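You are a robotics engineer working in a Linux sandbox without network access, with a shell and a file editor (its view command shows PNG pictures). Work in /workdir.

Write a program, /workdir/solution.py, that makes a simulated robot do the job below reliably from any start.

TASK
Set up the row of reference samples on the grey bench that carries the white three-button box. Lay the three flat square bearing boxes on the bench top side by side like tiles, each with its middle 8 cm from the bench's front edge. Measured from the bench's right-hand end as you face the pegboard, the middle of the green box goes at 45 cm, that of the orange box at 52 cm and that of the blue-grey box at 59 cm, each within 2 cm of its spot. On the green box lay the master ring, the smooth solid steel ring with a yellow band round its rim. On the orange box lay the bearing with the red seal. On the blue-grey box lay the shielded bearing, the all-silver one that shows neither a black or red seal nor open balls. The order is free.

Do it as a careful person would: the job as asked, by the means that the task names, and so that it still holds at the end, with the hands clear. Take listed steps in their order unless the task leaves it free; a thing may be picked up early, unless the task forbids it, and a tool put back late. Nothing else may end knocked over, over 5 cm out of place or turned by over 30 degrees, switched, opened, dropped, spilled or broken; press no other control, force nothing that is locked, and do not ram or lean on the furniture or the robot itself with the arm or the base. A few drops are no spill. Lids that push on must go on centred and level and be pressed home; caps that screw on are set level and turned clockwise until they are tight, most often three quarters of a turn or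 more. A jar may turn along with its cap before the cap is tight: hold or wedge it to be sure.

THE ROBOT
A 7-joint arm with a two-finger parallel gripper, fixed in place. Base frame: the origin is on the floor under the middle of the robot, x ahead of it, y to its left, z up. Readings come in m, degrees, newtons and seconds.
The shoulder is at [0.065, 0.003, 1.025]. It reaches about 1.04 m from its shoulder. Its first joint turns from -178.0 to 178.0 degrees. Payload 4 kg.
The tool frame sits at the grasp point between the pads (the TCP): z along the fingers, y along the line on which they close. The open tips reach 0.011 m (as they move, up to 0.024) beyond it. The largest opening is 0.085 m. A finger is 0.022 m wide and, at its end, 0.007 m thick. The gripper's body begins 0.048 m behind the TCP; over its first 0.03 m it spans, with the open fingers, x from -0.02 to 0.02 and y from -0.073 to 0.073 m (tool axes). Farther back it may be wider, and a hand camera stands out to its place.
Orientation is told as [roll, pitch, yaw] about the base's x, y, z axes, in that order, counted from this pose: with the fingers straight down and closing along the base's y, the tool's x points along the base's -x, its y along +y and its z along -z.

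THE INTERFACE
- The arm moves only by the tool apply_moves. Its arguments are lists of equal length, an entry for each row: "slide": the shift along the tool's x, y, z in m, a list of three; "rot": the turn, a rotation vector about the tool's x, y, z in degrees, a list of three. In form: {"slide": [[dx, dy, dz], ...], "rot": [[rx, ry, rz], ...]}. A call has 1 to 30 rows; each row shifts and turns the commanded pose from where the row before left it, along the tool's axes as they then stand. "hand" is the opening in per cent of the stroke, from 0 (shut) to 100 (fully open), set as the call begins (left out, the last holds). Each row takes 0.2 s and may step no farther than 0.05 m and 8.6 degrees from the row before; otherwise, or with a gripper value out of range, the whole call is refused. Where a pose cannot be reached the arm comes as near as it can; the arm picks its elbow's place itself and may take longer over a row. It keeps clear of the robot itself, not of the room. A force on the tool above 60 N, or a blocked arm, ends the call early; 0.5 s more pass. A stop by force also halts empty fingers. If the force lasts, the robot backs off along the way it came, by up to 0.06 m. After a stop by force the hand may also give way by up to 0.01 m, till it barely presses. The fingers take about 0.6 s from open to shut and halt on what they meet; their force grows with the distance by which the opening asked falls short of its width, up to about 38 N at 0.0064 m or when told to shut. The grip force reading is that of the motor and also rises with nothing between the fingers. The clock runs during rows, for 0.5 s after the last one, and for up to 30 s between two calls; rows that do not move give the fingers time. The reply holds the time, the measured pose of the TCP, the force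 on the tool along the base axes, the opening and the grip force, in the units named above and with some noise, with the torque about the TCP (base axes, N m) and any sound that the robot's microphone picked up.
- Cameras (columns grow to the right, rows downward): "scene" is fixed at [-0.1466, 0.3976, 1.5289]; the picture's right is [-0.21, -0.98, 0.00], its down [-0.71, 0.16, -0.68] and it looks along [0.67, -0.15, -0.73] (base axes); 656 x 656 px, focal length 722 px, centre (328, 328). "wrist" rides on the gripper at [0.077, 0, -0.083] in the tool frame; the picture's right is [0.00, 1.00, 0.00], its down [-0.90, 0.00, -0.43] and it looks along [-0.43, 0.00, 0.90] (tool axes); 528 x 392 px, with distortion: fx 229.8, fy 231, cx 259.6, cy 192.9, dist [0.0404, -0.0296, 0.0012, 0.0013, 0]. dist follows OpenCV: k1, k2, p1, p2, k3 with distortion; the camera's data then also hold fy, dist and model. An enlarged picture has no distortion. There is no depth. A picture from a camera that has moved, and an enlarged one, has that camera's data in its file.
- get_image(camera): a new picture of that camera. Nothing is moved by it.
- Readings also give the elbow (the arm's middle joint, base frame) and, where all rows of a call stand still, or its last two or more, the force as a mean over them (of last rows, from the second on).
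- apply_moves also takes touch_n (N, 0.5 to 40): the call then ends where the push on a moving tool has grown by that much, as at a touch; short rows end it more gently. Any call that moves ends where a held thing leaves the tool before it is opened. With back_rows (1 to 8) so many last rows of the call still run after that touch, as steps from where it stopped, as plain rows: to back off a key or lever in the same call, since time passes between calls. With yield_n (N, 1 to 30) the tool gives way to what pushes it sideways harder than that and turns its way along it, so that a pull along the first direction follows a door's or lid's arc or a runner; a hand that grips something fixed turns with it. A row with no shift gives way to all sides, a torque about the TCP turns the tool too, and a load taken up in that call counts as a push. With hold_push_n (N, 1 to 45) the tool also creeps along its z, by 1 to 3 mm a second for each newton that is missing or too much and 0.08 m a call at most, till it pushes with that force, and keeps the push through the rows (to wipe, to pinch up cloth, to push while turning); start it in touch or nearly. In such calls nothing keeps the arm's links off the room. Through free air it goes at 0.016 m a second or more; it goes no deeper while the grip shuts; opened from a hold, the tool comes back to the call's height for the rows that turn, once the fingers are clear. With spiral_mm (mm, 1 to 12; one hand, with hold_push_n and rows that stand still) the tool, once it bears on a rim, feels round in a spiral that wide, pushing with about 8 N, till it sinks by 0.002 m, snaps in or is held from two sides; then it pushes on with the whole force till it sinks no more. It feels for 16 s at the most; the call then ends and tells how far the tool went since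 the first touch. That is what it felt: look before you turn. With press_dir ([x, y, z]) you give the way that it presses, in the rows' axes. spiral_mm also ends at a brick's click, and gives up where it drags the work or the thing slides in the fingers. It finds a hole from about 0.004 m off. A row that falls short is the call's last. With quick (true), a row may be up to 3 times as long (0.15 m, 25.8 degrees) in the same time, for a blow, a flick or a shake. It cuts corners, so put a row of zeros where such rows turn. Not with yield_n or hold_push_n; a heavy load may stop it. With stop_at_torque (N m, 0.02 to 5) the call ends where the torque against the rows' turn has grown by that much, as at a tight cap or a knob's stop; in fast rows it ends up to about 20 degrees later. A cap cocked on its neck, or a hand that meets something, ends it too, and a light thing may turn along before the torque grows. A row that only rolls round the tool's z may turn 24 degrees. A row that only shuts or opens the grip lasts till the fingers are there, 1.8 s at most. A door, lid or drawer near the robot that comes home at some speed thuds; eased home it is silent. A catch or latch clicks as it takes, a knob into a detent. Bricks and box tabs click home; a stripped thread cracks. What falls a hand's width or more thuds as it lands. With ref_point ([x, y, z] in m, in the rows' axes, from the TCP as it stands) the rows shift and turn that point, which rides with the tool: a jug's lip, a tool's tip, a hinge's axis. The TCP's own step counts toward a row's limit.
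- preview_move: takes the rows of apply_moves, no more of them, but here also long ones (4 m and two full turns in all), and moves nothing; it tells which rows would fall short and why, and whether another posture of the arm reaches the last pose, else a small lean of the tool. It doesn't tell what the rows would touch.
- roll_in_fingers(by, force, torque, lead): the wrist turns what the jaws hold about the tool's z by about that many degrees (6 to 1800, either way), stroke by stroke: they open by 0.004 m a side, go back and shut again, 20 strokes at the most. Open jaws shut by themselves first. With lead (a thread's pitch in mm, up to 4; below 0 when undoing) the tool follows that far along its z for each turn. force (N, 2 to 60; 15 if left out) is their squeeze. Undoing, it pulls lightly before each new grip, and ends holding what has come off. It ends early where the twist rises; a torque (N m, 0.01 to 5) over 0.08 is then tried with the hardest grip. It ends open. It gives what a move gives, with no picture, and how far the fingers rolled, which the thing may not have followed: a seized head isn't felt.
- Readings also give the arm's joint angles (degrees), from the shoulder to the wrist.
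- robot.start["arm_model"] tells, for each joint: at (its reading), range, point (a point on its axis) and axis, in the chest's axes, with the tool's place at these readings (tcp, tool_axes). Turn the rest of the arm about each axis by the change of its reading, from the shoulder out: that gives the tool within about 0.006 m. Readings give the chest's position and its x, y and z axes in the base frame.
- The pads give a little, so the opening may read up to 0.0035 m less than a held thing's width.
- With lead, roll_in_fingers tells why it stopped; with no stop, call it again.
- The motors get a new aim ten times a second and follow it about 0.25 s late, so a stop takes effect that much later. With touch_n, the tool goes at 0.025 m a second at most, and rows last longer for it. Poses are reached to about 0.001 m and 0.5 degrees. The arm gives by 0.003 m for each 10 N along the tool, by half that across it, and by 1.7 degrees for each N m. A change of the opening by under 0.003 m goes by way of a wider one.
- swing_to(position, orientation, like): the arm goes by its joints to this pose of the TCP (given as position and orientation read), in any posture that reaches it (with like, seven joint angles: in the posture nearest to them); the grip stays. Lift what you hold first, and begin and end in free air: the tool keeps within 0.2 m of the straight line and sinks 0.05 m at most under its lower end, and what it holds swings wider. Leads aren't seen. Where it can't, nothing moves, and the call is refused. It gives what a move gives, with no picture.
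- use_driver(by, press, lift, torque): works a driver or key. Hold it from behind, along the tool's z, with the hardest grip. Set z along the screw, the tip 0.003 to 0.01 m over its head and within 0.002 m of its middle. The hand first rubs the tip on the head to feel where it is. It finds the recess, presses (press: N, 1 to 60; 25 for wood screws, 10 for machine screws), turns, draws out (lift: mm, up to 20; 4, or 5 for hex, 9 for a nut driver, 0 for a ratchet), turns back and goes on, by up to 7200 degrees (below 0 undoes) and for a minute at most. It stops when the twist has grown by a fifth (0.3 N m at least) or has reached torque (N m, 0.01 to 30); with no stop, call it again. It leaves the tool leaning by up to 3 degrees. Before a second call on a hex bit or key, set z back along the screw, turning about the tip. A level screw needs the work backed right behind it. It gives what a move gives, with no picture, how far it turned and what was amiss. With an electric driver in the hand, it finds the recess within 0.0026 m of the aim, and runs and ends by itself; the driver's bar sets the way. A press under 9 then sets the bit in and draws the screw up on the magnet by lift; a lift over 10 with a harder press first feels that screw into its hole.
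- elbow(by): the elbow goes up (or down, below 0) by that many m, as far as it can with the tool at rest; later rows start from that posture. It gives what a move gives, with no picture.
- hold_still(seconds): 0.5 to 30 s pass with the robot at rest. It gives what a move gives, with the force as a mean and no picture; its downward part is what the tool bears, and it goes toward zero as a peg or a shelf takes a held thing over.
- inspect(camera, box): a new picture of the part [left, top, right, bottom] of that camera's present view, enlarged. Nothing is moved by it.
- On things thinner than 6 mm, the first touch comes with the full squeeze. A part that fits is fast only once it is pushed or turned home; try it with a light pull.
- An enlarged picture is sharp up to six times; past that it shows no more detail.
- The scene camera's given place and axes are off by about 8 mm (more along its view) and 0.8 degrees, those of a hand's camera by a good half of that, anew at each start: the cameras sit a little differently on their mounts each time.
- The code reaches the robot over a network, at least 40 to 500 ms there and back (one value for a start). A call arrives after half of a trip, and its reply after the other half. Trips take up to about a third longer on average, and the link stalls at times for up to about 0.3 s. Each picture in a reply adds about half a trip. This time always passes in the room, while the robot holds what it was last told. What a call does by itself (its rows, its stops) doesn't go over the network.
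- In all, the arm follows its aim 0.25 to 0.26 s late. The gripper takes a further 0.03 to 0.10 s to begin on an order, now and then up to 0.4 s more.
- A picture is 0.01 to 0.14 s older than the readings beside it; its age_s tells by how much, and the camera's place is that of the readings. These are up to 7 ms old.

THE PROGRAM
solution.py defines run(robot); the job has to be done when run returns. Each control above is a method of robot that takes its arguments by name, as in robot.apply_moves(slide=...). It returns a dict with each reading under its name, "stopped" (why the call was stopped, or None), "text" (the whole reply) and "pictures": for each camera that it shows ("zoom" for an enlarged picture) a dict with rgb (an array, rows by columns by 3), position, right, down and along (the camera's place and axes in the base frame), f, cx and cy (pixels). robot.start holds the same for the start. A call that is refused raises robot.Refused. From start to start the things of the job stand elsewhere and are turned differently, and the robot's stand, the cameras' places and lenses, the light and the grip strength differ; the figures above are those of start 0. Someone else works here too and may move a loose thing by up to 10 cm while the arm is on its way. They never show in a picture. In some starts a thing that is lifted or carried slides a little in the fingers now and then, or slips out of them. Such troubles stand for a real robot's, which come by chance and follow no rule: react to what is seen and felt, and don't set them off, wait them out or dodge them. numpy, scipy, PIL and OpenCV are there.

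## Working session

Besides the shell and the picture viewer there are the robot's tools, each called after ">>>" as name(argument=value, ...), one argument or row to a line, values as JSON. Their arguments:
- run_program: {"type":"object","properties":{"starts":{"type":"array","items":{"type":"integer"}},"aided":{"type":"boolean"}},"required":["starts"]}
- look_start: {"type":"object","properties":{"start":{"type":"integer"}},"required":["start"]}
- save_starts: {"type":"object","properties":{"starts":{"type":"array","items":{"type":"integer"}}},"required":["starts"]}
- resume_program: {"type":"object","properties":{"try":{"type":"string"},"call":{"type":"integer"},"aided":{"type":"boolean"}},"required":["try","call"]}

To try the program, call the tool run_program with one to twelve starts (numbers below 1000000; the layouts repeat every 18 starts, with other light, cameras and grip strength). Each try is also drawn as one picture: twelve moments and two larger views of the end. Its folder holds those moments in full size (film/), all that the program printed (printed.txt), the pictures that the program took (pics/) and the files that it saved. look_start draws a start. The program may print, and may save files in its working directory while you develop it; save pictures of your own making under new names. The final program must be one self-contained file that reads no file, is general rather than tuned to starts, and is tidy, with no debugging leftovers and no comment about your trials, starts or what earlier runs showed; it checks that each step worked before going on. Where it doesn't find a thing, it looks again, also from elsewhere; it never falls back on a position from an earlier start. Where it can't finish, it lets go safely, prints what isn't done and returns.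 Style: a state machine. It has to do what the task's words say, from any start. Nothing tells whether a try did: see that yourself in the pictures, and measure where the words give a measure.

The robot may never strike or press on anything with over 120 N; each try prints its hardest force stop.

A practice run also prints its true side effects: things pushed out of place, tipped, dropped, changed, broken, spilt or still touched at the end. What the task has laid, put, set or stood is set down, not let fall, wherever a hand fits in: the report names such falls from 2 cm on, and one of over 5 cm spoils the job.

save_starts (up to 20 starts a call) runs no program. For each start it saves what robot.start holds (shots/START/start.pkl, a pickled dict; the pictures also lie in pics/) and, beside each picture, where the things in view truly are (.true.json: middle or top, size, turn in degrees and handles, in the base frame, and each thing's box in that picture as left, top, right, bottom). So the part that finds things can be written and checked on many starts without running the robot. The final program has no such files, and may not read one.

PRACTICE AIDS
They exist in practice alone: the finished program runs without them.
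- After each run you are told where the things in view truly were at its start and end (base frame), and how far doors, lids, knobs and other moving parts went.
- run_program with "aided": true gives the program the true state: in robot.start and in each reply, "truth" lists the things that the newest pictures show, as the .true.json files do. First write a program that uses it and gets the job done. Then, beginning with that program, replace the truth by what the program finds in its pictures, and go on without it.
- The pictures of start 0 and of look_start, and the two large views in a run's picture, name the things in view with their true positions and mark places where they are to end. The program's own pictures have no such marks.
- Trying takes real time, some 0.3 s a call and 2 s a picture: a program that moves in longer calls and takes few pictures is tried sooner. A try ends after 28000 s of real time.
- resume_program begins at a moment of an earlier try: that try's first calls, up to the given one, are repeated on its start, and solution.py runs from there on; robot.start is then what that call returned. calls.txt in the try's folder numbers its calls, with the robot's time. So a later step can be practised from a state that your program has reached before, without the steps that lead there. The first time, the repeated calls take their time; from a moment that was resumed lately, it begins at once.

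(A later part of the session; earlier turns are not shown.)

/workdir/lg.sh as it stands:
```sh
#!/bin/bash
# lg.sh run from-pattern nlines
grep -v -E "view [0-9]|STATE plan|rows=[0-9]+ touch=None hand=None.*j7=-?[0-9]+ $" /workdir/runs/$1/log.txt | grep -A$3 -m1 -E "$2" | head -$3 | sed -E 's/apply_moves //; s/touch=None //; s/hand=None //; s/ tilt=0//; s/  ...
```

```bash
cd /workdir && cat > slides.py <<'EOF'
import re,sys,glob,numpy as np
for run in sorted(sum([glob.glob('/workdir/runs/'+p+'*') for p in sys.argv[1:]],[])):
    st=None;first=None;out=[]
    for l in open(run+'/log.txt'):
        if l.startswith('STATE'): st=l.split()[1:3]
        m=re.match(r'  load (\[.*?\]) twist (\S+)(?: err=(\[.*?\]))?(?:.*tilt=(\d+))?',l)
        if m:
            o=np.array(eval(m[1]));e=np.array(eval(m[3])) if m[3] else np.zeros(3);t=int(m[4] or 0)
            if st[0]=='pick': first=o
            elif first is not None and (np.linalg.norm(o-first)>3.5 or t>2 or np.linalg.norm(e)>4): out.append('%s d=%s err=%s tilt=%d'%(st[1],np.round(o-first,1).tolist(),e.tolist(),t))
    if out: print(run[-12:],'; '.join(out))
EOF
python slides.py 006; ./lg.sh 006_start3 "STATE approach orange" 14;./lg.sh 006_start10 "STATE approach orange" 14; ./lg.sh 006_start5 "STATE approach blue" 12; grep -h "grasp \(green\|master\)" runs/006_start{2,4,6}/log.txt; grep -c "view" runs/006*/log.txt | tr '\n' ' '
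```

```text
s/006_start5 red d=[4.8, -0.8, -9.4] err=[3.4, -4.1, 8.4] tilt=0; red d=[5.5, -0.1, -9.6] err=[3.3, -3.8, 9.1] tilt=0
s/006_start6 shielded d=[4.6, -0.4, -8.5] err=[2.6, -3.1, 8.7] tilt=0; shielded d=[5.1, -0.3, -9.8] err=[2.8, -3.8, 8.2] tilt=0; shielded d=[4.8, -0.8, -10.0] err=[2.7, -3.4, 8.1] tilt=0
STATE approach orange orange s=520.0 d=80.0 h=22.0 a=0.0
  grasp orange facing=-90 lean=0 open=85 gap=17.5
   #56 t=115.1 rows=10 hand=100 pos=[429.0, 417.4, 893.1] F=[1.0, 0.2, -0.2] w=84.2 j7=-77 
  put orange s=687.0 d=186.9 h=22.0 a=3.3 q=0.88 err=[-0.1, -0.9, -0.0] yaw=0.3
STATE approach orange orange s=520.0 d=80.0 h=22.0 a=0.0
  grasp orange facing=-87 lean=0 open=85 gap=31.5
   #59 t=119.0 rows=6 hand=100 pos=[377.6, 453.9, 894.1] F=[-0.3, -0.1, -0.4] w=84.2 j7=-81 
  put orange s=687.3 d=186.9 h=22.0 a=3.3 q=0.87 err=[-0.3, -0.7, -0.0] yaw=0.3
  grasp orange facing=-87 lean=0 open=85 gap=31.5
STATE pick orange 
   #61 t=121.1 rows=1 hand=100 pos=[377.1, 453.8, 893.7] F=[-0.5, 0.3, 0.7] w=84.2 j7=-80 
   #62 t=124.7 rows=8 touch=4 pos=[374.8, 453.1, 817.3] F=[1.2, -0.2, 0.6] w=84.2 j7=-79 
   #64 t=127.0 rows=3 hand=0.0 pos=[377.2, 454.6, 818.8] F=[0.6, 0.4, 0.9] w=68.2 j7=-78 
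  load [-0.8, 0.8, -2.0] twist 0.0 err=[-0.9, -0.5, -1.2] yaw=0.3
STATE approach orange orange s=520.0 d=80.0 h=22.0 a=0.0
  grasp orange facing=-90 lean=0 open=85 gap=17.5
   #56 t=116.9 rows=11 hand=100 pos=[425.5, 422.6, 894.0] F=[0.1, 0.2, 0.0] w=84.5 j7=-84 
  put orange s=631.7 d=196.9 h=22.0 a=0.2 q=0.88 err=[0.0, -0.2, -0.0] yaw=0.0
  grasp orange facing=-90 lean=0 open=85 gap=17.5
STATE pick orange 
   #58 t=122.2 rows=8 touch=4 pos=[426.4, 422.5, 818.1] F=[-0.9, -1.0, -0.5] w=84.5 j7=-83 
   #59 t=124.1 rows=3 hand=0.0 pos=[427.5, 423.6, 823.8] F=[-1.0, -2.0, 8.5] w=0.2 j7=-83 
   #60 t=126.3 rows=3 hand=100 pos=[427.7, 424.0, 823.6] F=[0.0, -0.2, 0.2] w=85.1 j7=-83 
  put orange s=546.7 d=177.4 h=22.0 a=1.6 q=0.76 err=[0.1, -0.3, -0.0] yaw=0.4
STATE approach orange orange s=520.0 d=80.0 h=22.0 a=0.0
  grasp orange facing=-88 lean=0 open=85 gap=35.5
   #64 t=133.4 rows=7 hand=100 pos=[472.2, 348.4, 894.1] F=[0.3, 0.0, -0.8] w=85.1 j7=-74 
  put orange s=546.4 d=177.4 h=22.0 a=1.8 q=0.86 err=[0.3, -0.4, -0.0] yaw=0.7
STATE approach blue-grey blue-grey s=590.0 d=80.0 h=21.0 a=0.0
  grasp blue-grey facing=-90 lean=0 open=76 gap=35.5
   #70 t=169.6 rows=8 hand=89 pos=[458.1, 318.2, 895.5] F=[0.6, 0.2, 0.7] w=76.3 j7=-65 
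  put blue-grey s=622.2 d=175.6 h=21.0 a=3.1 q=0.86 err=[0.6, -1.2, 0.5] yaw=0.1
STATE approach blue-grey blue-grey s=590.0 d=80.0 h=21.0 a=0.0
  grasp blue-grey facing=-87 lean=0 open=76 gap=45.5
   #72 t=174.0 rows=7 hand=89 pos=[379.6, 364.1, 896.7] F=[-0.2, 0.5, 0.3] w=76.3 j7=-72 
  put blue-grey s=622.4 d=175.4 h=21.0 a=2.9 q=0.86 err=[0.4, -1.2, 0.5] yaw=-0.2
  grasp blue-grey facing=-87 lean=0 open=76 gap=45.5
STATE pick blue-grey 
   #74 t=180.1 rows=8 touch=4 pos=[380.0, 364.3, 821.4] F=[0.6, 0.3, 0.2] w=76.3 j7=-68 
   #75 t=182.0 rows=3 hand=0.0 pos=[379.8, 364.4, 821.9] F=[-0.2, -0.7, 1.8] w=57.7 j7=-68 
  grasp green facing=-90 lean=-20 open=85 gap=13.4
  grasp green facing=-90 lean=-20 open=85 gap=11.8
  grasp master facing=-90 lean=-10 open=80 gap=15.4
  grasp master facing=-90 lean=-10 open=80 gap=13.0
  grasp green facing=180 lean=-10 open=85 gap=19.0
  grasp green facing=180 lean=-10 open=85 gap=20.6
  grasp master facing=-135 lean=-10 open=80 gap=12.2
  grasp master facing=-135 lean=-10 open=80 gap=12.6
  grasp green facing=180 lean=-10 open=85 gap=18.9
  grasp green facing=180 lean=-10 open=85 gap=18.5
  grasp master facing=-135 lean=-10 open=80 gap=11.4
  grasp master facing=-135 lean=-10 open=80 gap=10.6
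runs/006_start1/log.txt:76 runs/006_start10/log.txt:68 runs/006_start17/log.txt:64 runs/006_start2/log.txt:83 runs/006_start3/log.txt:67 runs/006_start4/log.txt:69 runs/006_start5/log.txt:93 runs/006_start6/log.txt:89 
```

```bash
cd /workdir && cat mk.sh && wc -l src/*.py dbg.py && cat src/a_head.py src/b_camera.py src/c_boxes.py
```

```text
#!/bin/bash
cd /workdir
if [ "$1" = final ]; then cat src/[a-y]_*.py > solution.py; else cat src/[a-y]_*.py dbg.py > solution.py; fi
python -c "import ast;ast.parse(open('solution.py').read())" && wc -l solution.py
   63 src/a_head.py
  164 src/b_camera.py
  179 src/c_boxes.py
   87 src/d_rings.py
   71 src/e_bench.py
  108 src/f_room.py
  136 src/g_arm.py
  250 src/h_scene.py
  353 src/i_job.py
   67 dbg.py
 1478 total
"""Lays three bearing boxes in a row on the bench and puts its sample on each of them.

The hand's camera is calibrated first, then the bench's edges and the things are measured with
it. A state machine moves one thing at a time, looks before each grasp and after each release,
and plans anew from what it sees. Lengths are in metres; angles are in radians unless named.
"""
import itertools
from collections import Counter, defaultdict
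from dataclasses import dataclass

import cv2
import numpy as np
from scipy import ndimage
from scipy.optimize import least_squares
from scipy.spatial.transform import Rotation

# The job: each box's distance from the right-hand end, and the sample that goes on it.
FROM_END = {"green": 0.45, "orange": 0.52, "blue-grey": 0.59}
FROM_FRONT, JOINT = 0.08, 0.005
BOX_UNDER = {"master": "green", "red": "orange", "shielded": "blue-grey"}

# The things: width and height.
BOXES = {"green": (0.068, 0.022), "orange": (0.068, 0.022), "blue-grey": (0.058, 0.021)}
BOX_HEIGHT = 0.022
RING_RADIUS, RING_HEIGHT = 0.031, 0.016

# How well a picture has to match a box or a ring.
BOX_QUALITY, RING_QUALITY = 0.62, 0.075

# The hand.
STROKE, HOVER, MOST_STEPS = 0.085, 0.075, 500
UP = np.array([0.0, 0.0, 1.0])
ROUND = np.exp(2j * np.pi * np.arange(72) / 72)
FINGERS_DOWN = np.diag([-1.0, 1.0, -1.0])


def tip_reach(opening):
    """How far the finger tips stand out beyond the TCP at an opening."""
    return float(np.interp(opening, [0.0, 0.030, 0.052, 0.059, 0.0685, 0.0766, STROKE],
                           [0.0239, 0.0236, 0.0205, 0.0192, 0.0166, 0.0143, 0.011]))


def heading(angle):
    return np.array([np.cos(angle), np.sin(angle), 0.0])


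def wrap(angle, period=2 * np.pi):
    return (angle + period / 2) % period - period / 2


def at_height(point, z):
    return np.array([point[0], point[1], z])


def apart(a, b):
    """The level distance between two points."""
    return float(np.hypot(a[0] - b[0], a[1] - b[1]))


def corners(xs, ys, zs):
    return np.array(list(itertools.product(xs, ys, zs)))


# ------------------------------------------------------------------------------------ cameras

@dataclass
class Grid:
    """A level raster seen from above: columns run along `angle`, rows a quarter turn left of it."""
    centre: np.ndarray
    half: float
    step: float
    angle: float = 0.0

    @property
    def middle(self):
        return int(round(self.half / self.step))

    def point(self, column, row):
        x = (np.asarray(column, float)[..., None] - self.middle) * self.step
        y = (np.asarray(row, float)[..., None] - self.middle) * self.step
        return self.centre + x * heading(self.angle) + y * heading(self.angle + np.pi / 2)

    def points(self):
        index = np.arange(2 * self.middle + 1)
        return self.point(*np.meshgrid(index, index))

    def cell(self, points):
        """The columns and rows of points."""
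        offset = (points - self.centre) / self.step
        return (offset @ heading(self.angle) + self.middle,
                offset @ heading(self.angle + np.pi / 2) + self.middle)


class View:
    """A picture with its camera. `mount` holds the camera's shift and turn off its given place."""

    def __init__(self, picture, mount=None, tool=None):
        self.rgb = np.ascontiguousarray(picture["rgb"], np.float32)
        self.given_axes = np.array([picture[k] for k in ("right", "down", "along")], float)
        self.given_place = np.array(picture["position"], float)
        self.focal = np.array([picture["f"], picture.get("fy") or picture["f"]], float)
        self.centre = np.array([picture["cx"], picture["cy"]], float) - 0.5
        self.distortion = picture.get("dist")
        self.mount = np.zeros(6) if mount is None else mount
        self.tool = tool

    def pose(self, mount=None):
        mount = self.mount if mount is None else mount
        return (self.given_place + mount[:3] @ self.given_axes,
                Rotation.from_rotvec(mount[3:]).as_matrix() @ self.given_axes)

    @property
    def place(self):
        return self.pose()[0]

    def project(self, points, distorted=True):
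        """Pixels of points; far outside the picture for those that the lens does not take in."""
        place, axes = self.pose()
        local = (points - place) @ axes.T
        depth = np.maximum(local[..., 2], 1e-3)
        x, y = local[..., 0] / depth, local[..., 1] / depth
        if distorted and self.distortion is not None:
            k1, k2, p1, p2, k3 = self.distortion
            r2 = x * x + y * y
            gain = np.where(r2 < 2.5, 1 + r2 * (k1 + r2 * (k2 + r2 * k3)), 100.0)
            x, y = (x * gain + 2 * p1 * x * y + p2 * (r2 + 2 * x * x),
                    y * gain + 2 * p2 * x * y + p1 * (r2 + 2 * y * y))
        return np.clip(np.stack([x, y], -1) * self.focal + self.centre, -3e4, 3e4)

    def sample(self, points, step):
        """The colours at a 2-D array of points `step` apart, and which of them are in view."""
        pixels = self.project(points).astype(np.float32)
        middle = points[points.shape[0] // 2, points.shape[1] // 2]
        stride = step * self.focal[0] / np.linalg.norm(middle - self.place)
        rgb = cv2.GaussianBlur(self.rgb, (0, 0), 0.4 * stride) if stride > 1.3 else self.rgb
        colours = cv2.remap(rgb, pixels, None, cv2.INTER_CUBIC, borderMode=cv2.BORDER_REPLICATE)
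        return colours, cv2.remap(self._clear_of_hand(), pixels, None, cv2.INTER_NEAREST) > 0

    def plan(self, grid):
        """The picture as seen from straight above on a grid."""
        return self.sample(grid.points(), grid.step)

    def slide_to(self, point, z):
        """The point at height z on the line of sight through `point`."""
        place = self.place
        return place + (point - place) * (z - place[2]) / (point[..., 2:] - place[2])

    def _clear_of_hand(self):
        clear = np.ones(self.rgb.shape[:2], np.uint8)
        if self.tool is None:
            return clear
        position, axes, opening = self.tool
        inner, tip = opening / 2, tip_reach(opening)
        finger = corners((-0.012, 0.013), (inner - 0.001, inner + 0.012), (tip - 0.04, tip + 0.002))
        knuckle = np.vstack([corners((-0.02, 0.021), (inner - 0.002, inner + 0.03), (tip - 0.04,)),
                             corners((-0.02, 0.021), (0.002, 0.08), (-0.085,))])
        palm = corners((-0.02, 0.021), (-0.03, 0.03), (-0.085, -0.05))
        for part, side in itertools.product((finger, knuckle, palm), (1, -1)):
            pixels = self.project(position + (part * [1, side, 1]) @ axes.T, distorted=False)
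            cv2.fillConvexPoly(clear, cv2.convexHull(pixels.astype(np.int32)), 0)
        return clear


def grey(rgb):
    return rgb.mean(axis=-1)


def match_features(views, grid):
    """For pairs of views, the points on the grid at which they show the same features."""
    sift, found, pairs = cv2.SIFT_create(contrastThreshold=0.015), [], []
    for view in views:
        rgb, seen = view.plan(grid)
        inside = cv2.erode(seen.astype(np.uint8), np.ones((9, 9), np.uint8))
        spots, words = sift.detectAndCompute(np.clip(grey(rgb), 0, 255).astype(np.uint8), inside)
        pixels = np.array([spot.pt for spot in spots]).reshape(-1, 2) - 0.25
        found.append((grid.point(*pixels.T), words))
    for i, j in itertools.combinations(range(len(views)), 2):
        (first, first_words), (second, second_words) = found[i], found[j]
        if min(len(first), len(second)) < 2:
            continue
        matches = cv2.BFMatcher().knnMatch(first_words, second_words, k=2)
        index = np.array([(a.queryIdx, a.trainIdx) for a, b in matches
                          if a.distance < 0.75 * b.distance], int).reshape(-1, 2)
        first, second = first[index[:, 0]], second[index[:, 1]]
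        near = np.linalg.norm(first - second, axis=1) < 0.05
        pairs.append((views[i], first[near], views[j], second[near]))
    return pairs


def cross_rays(place_a, rays_a, place_b, rays_b):
    """Where pairs of rays pass closest, and the angle by which they miss each other."""
    normal = np.cross(rays_a, rays_b)
    square = np.maximum((normal * normal).sum(-1), 1e-12)
    base = place_b - place_a
    way_a = rays_a * ((np.cross(base, rays_b) * normal).sum(-1) / square)[..., None]
    way_b = rays_b * ((np.cross(base, rays_a) * normal).sum(-1) / square)[..., None]
    distance = np.hypot(np.linalg.norm(way_a, axis=-1), np.linalg.norm(way_b, axis=-1))
    return ((place_a + way_a + place_b + way_b) / 2,
            normal @ base / np.sqrt(square) / np.maximum(distance, 0.05))


def calibrate_mount(views, grid):
    """The mount that makes the views' lines of sight meet, and the number of features that do."""
    def sights(view, points):
        place, axes = view.pose()
        return (points - place) @ axes.T

    pairs = [(a, sights(a, p), b, sights(b, q)) for a, p, b, q in match_features(views, grid)]
    spread = np.array([0.006, 0.006, 0.012, 0.01, 0.01, 0.01])

    def misses(mount):
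        angles = [np.zeros(0)]
        for a, rays_a, b, rays_b in pairs:
            (place_a, axes_a), (place_b, axes_b) = a.pose(mount), b.pose(mount)
            angles.append(cross_rays(place_a, rays_a @ axes_a, place_b, rays_b @ axes_b)[1])
        return np.concatenate(angles)

    def residuals(mount, scale):
        ratio = misses(mount) / scale
        return np.concatenate([np.sign(ratio) * np.sqrt(np.log1p(ratio ** 2)), mount / spread])

    mount = np.zeros(6)
    for scale in (0.02, 0.004, 0.0012):
        mount = least_squares(residuals, mount, x_scale=spread, args=(scale,)).x
    return mount, int((np.abs(misses(mount)) < 0.0015).sum())


# -------------------------------------------------------------------------------------- boxes

@dataclass
class Sighting:
    """A box or ring as it was seen: the middle of its top, and its turn."""
    name: str
    top: np.ndarray
    angle: float = 0.0
    quality: float = 1.0

    @property
    def width(self):
        return BOXES[self.name][0] if self.name in BOXES else 2 * RING_RADIUS

    @property
    def height(self):
        return BOXES[self.name][1] if self.name in BOXES else RING_HEIGHT

    @property
    def base(self):
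        return self.top[2] - self.height

    def outside(self, points):
        """How far points lie outside its outline, seen from above."""
        x, y = (np.abs((points - self.top) @ heading(self.angle + turn)) for turn in (0, np.pi / 2))
        return (np.maximum(x, y) if self.name in BOXES else np.hypot(x, y)) - self.width / 2

    def outline(self):
        x, y = ROUND.real, ROUND.imag
        radius = self.width / 2 / (np.maximum(np.abs(x), np.abs(y)) if self.name in BOXES else 1.0)
        return (self.top + np.outer(radius * x, heading(self.angle))
                + np.outer(radius * y, heading(self.angle + np.pi / 2)))

    def gap_to(self, other):
        if apart(self.top, other.top) < 0.02:
            return -self.width
        return min(self.outside(other.outline()).min(), other.outside(self.outline()).min())


# The print on a box's top, in shares of its width: half width, from, to, whiteness.
BOX_PRINT = ((0.5, -0.5, 0.5, 0.2), (0.4, 0.27, 0.39, 0.55), (0.5, -0.43, 0.17, 1.0),
             (0.37, 0.02, 0.09, 0.65), (0.28, -0.215, -0.03, 0.45), (0.34, -0.335, -0.27, 0.85),
             (0.14, -0.5, -0.37, 0.75))
# The edges of its white label, as pairs of ends.
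LABEL_EDGES = np.array([[(-0.45, 0.17), (0, 0.17)], [(0, 0.17), (0.45, 0.17)],
                        [(-0.45, -0.43), (-0.18, -0.43)], [(0.18, -0.43), (0.45, -0.43)],
                        [(-0.5, -0.39), (-0.5, -0.13)], [(-0.5, -0.13), (-0.5, 0.13)],
                        [(0.5, -0.39), (0.5, -0.13)], [(0.5, -0.13), (0.5, 0.13)]])
# The hue of its band, in the plane of red against green and blue against both.
BAND_HUES = {"green": np.radians(166), "orange": np.radians(-49), "blue-grey": np.radians(117)}


def box_template(width, step):
    half = int(round(0.5 * width / step)) + 1
    fine = (np.arange(4 * (2 * half + 1)) + 0.5) / 4 - half - 0.5
    x, y = np.meshgrid(fine * step / width, fine * step / width)
    image = np.full(x.shape, 0.5, np.float32)
    for side, low, high, whiteness in BOX_PRINT:
        image[(np.abs(x) < side) & (y > low) & (y < high)] = whiteness
    image = cv2.resize(image, None, fx=0.25, fy=0.25, interpolation=cv2.INTER_AREA)
    return cv2.GaussianBlur(image, (0, 0), 0.6)


def print_match(image, template):
    """How well each place of an image matches both a box's whole top and the text on its label."""
    size = len(template)
    low, high, side = int(round(0.15 * size)), int(round(0.61 * size)), int(round(0.1 * size))
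    whole = cv2.matchTemplate(image, template, cv2.TM_CCOEFF_NORMED)
    text = cv2.matchTemplate(image, template[low:high, side:size - side], cv2.TM_CCOEFF_NORMED)
    return np.minimum(whole, text[low:low + whole.shape[0], side:side + whole.shape[1]])


def peaks(score, distance, least, most=12):
    """The highest local maxima of a raster, as (row, column)."""
    crest = (score >= ndimage.maximum_filter(score, 2 * int(distance) + 1)) & (score > least)
    return sorted(zip(*np.nonzero(crest)), key=lambda cell: -score[cell])[:most]


def box_candidates(view, centre, half):
    """Places at the height of `centre` that look like a box's top: (score, top, angle, width)."""
    step, found = 0.0025, []
    templates = {width: box_template(width, step) for width, _ in BOXES.values()}
    grid = Grid(centre, half + 0.04, step)
    rgb, seen = view.plan(grid)
    white = rgb.min(axis=-1)
    white = np.where(seen, white, np.median(white)).astype(np.float32)
    for angle in np.radians(np.arange(0, 360, 10)):
        turned = Grid(centre, grid.half, step, angle)
        columns, rows = grid.cell(turned.points())
        image = cv2.remap(white, columns.astype(np.float32), rows.astype(np.float32),
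                          cv2.INTER_LINEAR, borderMode=cv2.BORDER_REPLICATE)
        for width, template in templates.items():
            score, rim = print_match(image, template), len(template) // 2
            found += [(score[row, column], turned.point(column + rim, row + rim), angle, width)
                      for row, column in peaks(score, 8, 0.45)]
    best = []
    for candidate in sorted(found, key=lambda c: -c[0]):
        if all(apart(candidate[1], other[1]) > 0.035 for other in best):
            best.append(candidate)
    return best[:6]


def climb(score, start, steps, rounds):
    """Pattern search for a maximum of `score`; the steps halve from round to round."""
    best, steps = np.array(start, float), np.array(steps, float)
    moves = np.array(list(itertools.product((0, -1, 1), repeat=len(best))))
    for _ in range(rounds):
        for _ in range(8):
            trials = best + moves * steps
            choice = int(np.argmax(score(trials)))
            best = trials[choice]
            if choice == 0:
                break
        steps /= 2
    return best


def colours_at(image, grid, x, y):
    """The colours of a grid's image at offsets from its centre, along its own axes."""
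    shape = (len(x), -1)
    columns, rows = ((v / grid.step + grid.middle).reshape(shape).astype(np.float32) for v in (x, y))
    found = cv2.remap(image, columns, rows, cv2.INTER_LINEAR, borderMode=cv2.BORDER_REPLICATE)
    return found.reshape(x.shape + image.shape[2:])


def top_from_scale(view, point, scale):
    """The true place of a face that appears `scale` times its size when taken to be at `point`."""
    return view.place + (point - view.place) / scale


def fit_box(view, top, angle, width):
    """Fits the edges of the label near a guess, and reads the box's colour."""
    grid = Grid(top, 0.055, 0.0005, angle)
    rgb, _ = view.plan(grid)
    share = np.linspace(0, 1, 7)[:, None]
    spots = width * (LABEL_EDGES[:, None, 0] * (1 - share) + LABEL_EDGES[:, None, 1] * share)
    spots = spots[..., 0] + 1j * spots[..., 1]
    inward = np.array([-1j, -1j, 1j, 1j, 1, 1, -1, -1])[:, None]

    def placed(fits, points):
        x, y, turn, scale = fits.T[..., None, None]
        return x + 1j * y + points * scale * np.exp(1j * turn)

    def contrast(fits, gap):
        inner, outer = (placed(fits, spots + side * gap * inward) for side in (1, -1))
        step = colours_at(image, grid, inner.real, inner.imag) - colours_at(image, grid, outer.real, outer.imag)
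        step = step.mean(axis=2)
        size = np.linalg.norm(step, axis=-1) * np.where(step.sum(axis=-1) > 0, 1.0, 0.3)
        return np.sqrt(size + 10).sum(axis=1) * (np.abs(fits[:, 3] - 1) < 0.25)

    fit = (0, 0, 0, 1)
    for gap, steps, rounds in ((0.002, (0.0015, 0.0015, 0.05, 0.04), 2), (0.0006, (0.0005, 0.0005, 0.016, 0.012), 3)):
        image = cv2.GaussianBlur(rgb, (0, 0), 0.7 * gap / grid.step)
        fit = climb(lambda fits: contrast(fits, gap), fit, steps, rounds)
    point = grid.point(*(fit[:2] / grid.step + grid.middle))
    return read_box(view, point, angle + fit[2], width * fit[3])


def read_box(view, point, angle, size):
    """The sighting of a box whose top appears `size` wide at `point`."""
    rgb, seen = view.plan(Grid(point, size * 16 / 30, size / 30, angle))
    template = box_template(size, size / 30)
    whiteness = cv2.GaussianBlur(rgb.min(axis=-1), (0, 0), 0.5)
    quality = float(print_match(whiteness, template)[0, 0] * seen.mean())
    white = np.percentile(rgb[5:20, 3:-3], 80, axis=(0, 1))
    red, green, blue = np.median(rgb[[23, 29], 3:-3], axis=(0, 1)) / np.maximum(white, 1)
    tint = np.array([red - green, blue - (red + green) / 2])
    hue = np.arctan2(tint[1], tint[0])
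    name = min(BAND_HUES, key=lambda name: abs(wrap(hue - BAND_HUES[name])))
    top = top_from_scale(view, point, size / BOXES[name][0])
    return Sighting(name, top, angle, quality if np.hypot(*tint) > 0.025 else 0.0)


def find_boxes(view, centre, half):
    """The boxes in a view, with their tops near the height of `centre`."""
    sightings = [fit_box(view, *candidate[1:]) for candidate in box_candidates(view, centre, half)]
    return [sighting for sighting in sightings if sighting.quality > BOX_QUALITY]
```

```bash
cd /workdir && cat src/d_rings.py src/e_bench.py src/f_room.py
```

```text
# -------------------------------------------------------------------------------------- rings

# Circles on a bearing's face, and how much an edge on each speaks for a fit: the bore, the two
# sides of the seal and the rim have one, the flat bands between them have none.
FACE_CIRCLES = np.array([0.0152, 0.0178, 0.0203, 0.023, 0.0257, 0.0282, 0.0306])
FACE_WEIGHTS = np.array([1.0, -0.8, 0.6, -0.4, 0.6, -0.8, 1.0])


def slopes(rgb, blur):
    """The squared slope of the log colours, as a complex number with twice its direction."""
    image = np.log(np.maximum(cv2.GaussianBlur(rgb, (0, 0), blur), 0) + 25)
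    slope = cv2.Sobel(image, cv2.CV_32F, 1, 0) / 8 + 1j * cv2.Sobel(image, cv2.CV_32F, 0, 1) / 8
    return (slope ** 2).mean(axis=-1)


def ring_candidates(view, centre, half):
    """Places at the height of `centre` with round edges about them and a hole in the middle."""
    grid = Grid(centre, half + 0.035, 0.0015)
    rgb, seen = view.plan(grid)
    edges = slopes(rgb, 0.7)
    edges = edges / (np.abs(edges) + 0.03 ** 2) * seen
    offset = Grid(np.zeros(3), 0.036, grid.step).points() @ [1, 1j, 0]

    def roundness(inner, outer):
        band = (np.abs(offset) >= inner) & (np.abs(offset) <= outer)
        kernel = band * np.exp(2j * np.angle(offset)) / band.sum()
        return sum(cv2.filter2D(part(edges).astype(np.float32), -1, part(kernel).astype(np.float32))
                   for part in (np.real, np.imag))

    score = 0.4 * roundness(0.0135, 0.017) + 0.2 * roundness(0.019, 0.027) + 0.4 * roundness(0.029, 0.0325)
    return [(score[row, column], grid.point(column, row)) for row, column in peaks(score, 22, 0.3, most=8)]


def fit_ring(view, top, leeway=0.01):
    """Fits the circles of a ring's face near a guess, and reads which ring it is."""
    grid = Grid(top, 0.04 + leeway, 0.0005)
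    rgb, seen = view.plan(grid)
    edges = slopes(rgb, 1.0)
    edges = edges / (np.abs(edges) + 0.04 ** 2) * seen
    sharp = np.dstack([edges.real, edges.imag]).astype(np.float32)

    def roundness(fits, image=sharp):
        x, y, scale = fits.T[..., None, None]
        spots = x + 1j * y + scale * FACE_CIRCLES[:, None] * ROUND
        radial = ((colours_at(image, grid, spots.real, spots.imag) @ [1, -1j]) * ROUND ** 2).real
        return radial.mean(axis=2) @ FACE_WEIGHTS * (np.abs(fits[:, 2] - 1) < 0.25)

    blurred, shifts = cv2.GaussianBlur(sharp, (0, 0), 1.2), np.arange(-leeway, leeway + 0.0001, 0.00125)
    fits = []
    for scale in np.linspace(0.85, 1.15, 9):
        trials = corners(shifts, shifts, (scale,))
        fits.append(climb(roundness, trials[np.argmax(roundness(trials, blurred))], (0.0005, 0.0005, 0.012), 2))
    fit = climb(roundness, fits[np.argmax(roundness(np.array(fits)))], (0.00015, 0.00015, 0.004), 2)
    return read_ring(view, grid.point(*(fit[:2] / grid.step + grid.middle)), fit[2])


def read_ring(view, point, scale):
    """The sighting of a ring whose face appears at `point`, `scale` times its size."""
    radii = np.arange(12.5, 34.5, 0.25)
    spots = 0.001 * scale * radii[:, None] * np.exp(2j * np.pi * np.arange(180) / 180)
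    rgb, seen = view.sample(point + np.dstack([spots.real, spots.imag, np.zeros(spots.shape)]), 0.00025)
    colour = np.log(np.maximum(rgb, 0) + 10)
    edge = np.abs(np.gradient(cv2.GaussianBlur(colour, (0, 0), 1), axis=0)).max(axis=-1)
    in_view = seen[radii < 32].all(axis=0)
    if in_view.mean() < 0.55:
        return Sighting("other", point, quality=0.0)

    def band(image, inner, outer):
        return image[(radii >= inner) & (radii <= outer)][:, in_view]

    def sharpness(inner, outer):
        return np.percentile(band(edge, inner, outer).max(axis=0), 30)

    bore, rim, flat = sharpness(14, 16.3), sharpness(29.5, 31.8), sharpness(22, 24)
    grooves = min(sharpness(19.3, 21.3), sharpness(24.7, 26.7)) - flat
    inner_race, seal, outer_race = (band(colour, *span).mean(axis=0) for span in ((17, 19.2), (21.8, 24.3), (27, 29)))
    red, green, _ = np.median(seal - (inner_race + outer_race) / 2, axis=0)
    darkness = np.median(np.minimum(grey(inner_race), grey(outer_race)) - grey(seal))
    track = cv2.GaussianBlur(grey(band(colour, 21.8, 24.3)), (0, 0), 1)
    balls = np.median(np.abs(track - np.roll(track, 4, axis=1)))
    open_or_black = darkness > 0.27 or darkness > 0.15 and balls > 0.06
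    name = "red" if red - green > 0.35 else "other" if open_or_black else "master" if grooves < 0.015 else "shielded"
    found = Sighting(name, top_from_scale(view, point, scale), 0.0, min(bore, 2.5 * max(rim, grooves)))
    found.features = (grooves, red - green, darkness, balls, bore, rim)
    return found


# -------------------------------------------------------------------------------------- bench

@dataclass
class Bench:
    """The bench top: a point of its front edge (at last its right-hand end) and the way back."""
    corner: np.ndarray
    back: float

    def point(self, from_end, from_front, height=0.0):
        from_end, from_front = np.asarray(from_end)[..., None], np.asarray(from_front)[..., None]
        return (self.corner + from_end * heading(self.back + np.pi / 2)
                + from_front * heading(self.back) + height * UP)

    def from_end(self, point):
        return (point - self.corner) @ heading(self.back + np.pi / 2)

    def from_front(self, point):
        return (point - self.corner) @ heading(self.back)


def edge_points(view, grid):
    """The points of a grid at which a view shows an edge, and twice the angle of its normal."""
    rgb, seen = view.plan(grid)
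    squared = slopes(rgb, 1.0)
    slope = np.sqrt(squared) * 10000
    edges = cv2.Canny(slope.real.astype(np.int16), slope.imag.astype(np.int16), 100, 200, L2gradient=True)
    rows, columns = np.nonzero((edges > 0) & ndimage.binary_erosion(seen, iterations=5))
    return grid.point(columns, rows), np.angle(squared[rows, columns]) + 2 * grid.angle


def find_front_edge(views, grid, things):
    """The longest straight edge between the robot and the things on which the views agree."""
    points, doubled = map(np.concatenate, zip(*(edge_points(view, grid) for view in views)))

    def facing(back):
        return points[np.cos(doubled - 2 * back) > np.cos(0.3)]

    lines = []
    for back in np.radians(np.arange(0, 360, 0.5)):
        nearest = min(thing @ heading(back) for thing in things) - 0.025
        if nearest > 0.15:
            votes, bins = np.histogram(facing(back) @ heading(back), np.arange(0.1, nearest, 0.002))
            votes = np.convolve(votes, np.ones(3), "same")
            lines.append((votes.max(), back, bins[np.argmax(votes)] + 0.001))
    if not lines:
        return None
    _, back, distance = max(lines)
    for band in (0.005, 0.003, 0.002):
        near = facing(back)
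        near = near[np.abs(near @ heading(back) - distance) < band]
        if len(near) * grid.step < 0.4:
            return None
        middle = near.mean(axis=0)
        normal = np.linalg.eigh(np.cov(near[:, :2].T))[1][:, 0]
        back += wrap(np.arctan2(normal[1], normal[0]) - back, np.pi)
        distance = middle @ heading(back)
    return Bench(middle, back)


def find_right_end(view, bench):
    """Where the first line across the bench's front strip lies to the right of the camera."""
    step = 0.001
    along = bench.from_end(view.place) + np.arange(0.1, -0.4, -step)
    rgb, seen = view.sample(bench.point(*np.meshgrid(along, np.arange(0.012, 0.15, step))), step)
    across = np.sqrt(np.maximum(slopes(rgb, 1.2).real, 0))
    seen = ndimage.binary_erosion(seen, iterations=4, border_value=1)
    line = np.percentile(across * seen, 35, axis=0)
    found = np.nonzero((line > 0.012) & (line >= ndimage.maximum_filter1d(line, 9)))[0]
    return float(along[found[0]]) if len(found) else None


# ---------------------------------------------------------------------------------- obstacles

def hulls(mask, bridge):
    """Numbers the filled convex outlines of a mask's blobs; blobs `bridge` cells apart are one."""
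    labels, _ = ndimage.label(ndimage.maximum_filter(mask, bridge + 1))
    labels, filled = labels * mask, np.zeros(mask.shape, np.int32)
    for label, window in enumerate(ndimage.find_objects(labels), 1):
        cells = np.argwhere(labels[window] == label) + [window[0].start, window[1].start]
        cv2.fillConvexPoly(filled, cv2.convexHull(cells[:, ::-1].astype(np.int32)), label)
    return filled


class Surroundings:
    """What else stands on the bench: the tall blue machines and the low black parts."""

    def __init__(self, bench, centre, views):
        self.bench = bench
        self.grid = Grid(at_height(centre, bench.corner[2] + 0.004), 0.55, 0.002, bench.back)
        self.points = self.grid.points()
        self.tall = self._machines(views)
        self.dark, self.looks = np.zeros((2,) + self.tall.shape)
        for view in views:
            self.note(view)

    def _machines(self, views):
        """Where the views show a large blue body and none shows the bench, and the unseen beside it."""
        blue_seen, bench_seen, any_seen = np.zeros((3,) + self.points.shape[:2], bool)
        for view in views:
            rgb, seen = view.sample(self.points + 0.03 * UP, self.grid.step)
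            rgb = cv2.GaussianBlur(rgb / np.median(rgb[seen], axis=0), (0, 0), 1.5)
            blue = ndimage.binary_opening(seen & (rgb[..., 2] > 2 * rgb[..., 0] + 0.1), np.ones((15, 15)))
            body = hulls(blue, 40) > 0
            blue_seen |= body
            any_seen |= seen
            bench_seen |= seen & ~body & (grey(rgb) > 0.35) & (rgb[..., 2] < 1.4 * rgb[..., 0])
        tall = hulls(ndimage.binary_opening(blue_seen & ~bench_seen, np.ones((9, 9))), 120) > 0
        tall = ndimage.binary_propagation(tall, mask=tall | ~any_seen & ndimage.maximum_filter(tall, 201))
        return ndimage.maximum_filter(tall, 9)

    def note(self, view):
        """Keeps, for each place, the share of the latest looks at which it was dark."""
        rgb, seen = view.plan(self.grid)
        seen &= np.linalg.norm(self.points - view.place, axis=-1) < 1.6 * (view.place[2] - self.grid.centre[2])
        seen &= self.bench.from_front(self.points) > 0.01
        if seen.any():
            brightness = rgb.max(axis=-1)
            dark = brightness < 0.32 * np.percentile(brightness[seen], 60)
            self.looks += seen
            self.dark[seen] += (dark - self.dark)[seen] / np.minimum(self.looks[seen], 3)

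    def clear(self, thing):
        """Forgets the dark places that belong to a thing."""
        self.dark[thing.outside(self.points) < 0.012] = 0.0

    def heights(self, things, ignored):
        """How high each place is built up; a black part counts as about as high as it is wide."""
        dark = (self.dark > 0.52) & ~self.tall
        outside = [thing.outside(self.points) for thing in things]
        for distance in outside:
            dark &= distance > 0.012
        parts = hulls(ndimage.binary_opening(dark, np.ones((2, 2))), 2)
        sizes = np.sqrt(np.bincount(parts.ravel()))[parts] * self.grid.step
        heights = np.where((parts > 0) & (sizes > 0.008), np.minimum(sizes, 0.065), 0.0)
        for thing, distance in zip(things, outside):
            if thing.name not in ignored:
                heights[distance < 0] = np.maximum(heights[distance < 0], thing.top[2] - self.bench.corner[2])
        return np.where(self.tall, 1.0, heights)


def hand_discs(opening):
    """Level discs (x, y, z, radius) in the tool's axes that cover the hand's lower outline."""
    inner, tip = opening / 2, tip_reach(opening)
    half = [(x, inner + 0.004, tip, 0.0055) for x in (-0.007, 0, 0.007)]
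    half += [(0, inner + 0.006, tip - 0.02, 0.012), (0, inner + 0.015, tip - 0.04, 0.018),
             (0, 0.055, -0.048, 0.024), (0, 0.055, -0.09, 0.024), (0, 0.02, -0.048, 0.022),
             (-0.04, 0.005, -0.09, 0.026), (0.082, 0.003, -0.07, 0.028), (0.082, 0.003, -0.1, 0.028),
             (0.06, 0.028, -0.15, 0.034), (0.06, 0.028, -0.18, 0.034)]
    half += [(0, 0, z, 0.052) for z in (-0.12, -0.18, -0.24, -0.3)]
    return np.vstack([half, np.multiply(half, [1, -1, 1, 1])])


class Clearance:
    """Tells how far the hand and its load keep from whatever rises to their own height."""
    LEVELS = np.array([0.0, 0.011, 0.0165, 0.0225, 0.03, 0.0385, 0.046, 0.055, 0.066])

    def __init__(self, surroundings, things, ignored=()):
        self.grid, self.floor = surroundings.grid, surroundings.bench.corner[2]
        heights = surroundings.heights(things, ignored)
        self.distances = self.grid.step * (np.array([
            cv2.distanceTransform((heights <= level).astype(np.uint8), cv2.DIST_L2, 5) for level in self.LEVELS]) - 0.5)

    def at(self, points):
        columns, rows = (np.clip(np.rint(index).astype(int), 0, 2 * self.grid.middle) for index in self.grid.cell(points))
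        levels = np.maximum(np.searchsorted(self.LEVELS, points[..., 2] - self.floor) - 1, 0)
        return self.distances[levels, rows, columns]

    def of(self, pose, discs, headroom=0.004):
        return float((self.at(pose.position + discs[:, :3] @ pose.axes.T - headroom * UP) - discs[:, 3]).min())

    def along(self, poses, discs, headroom=0.007):
        gaps = []
        for start, end in zip(poses, poses[1:]):
            steps = max(apart(start.position, end.position) / 0.012, abs(end.facing - start.facing) / 0.12,
                        abs(end.lean - start.lean) / 0.06)
            gaps += [self.of(start.toward(end, share), discs, headroom) for share in np.linspace(0, 1, int(steps) + 2)]
        return min(gaps)
```

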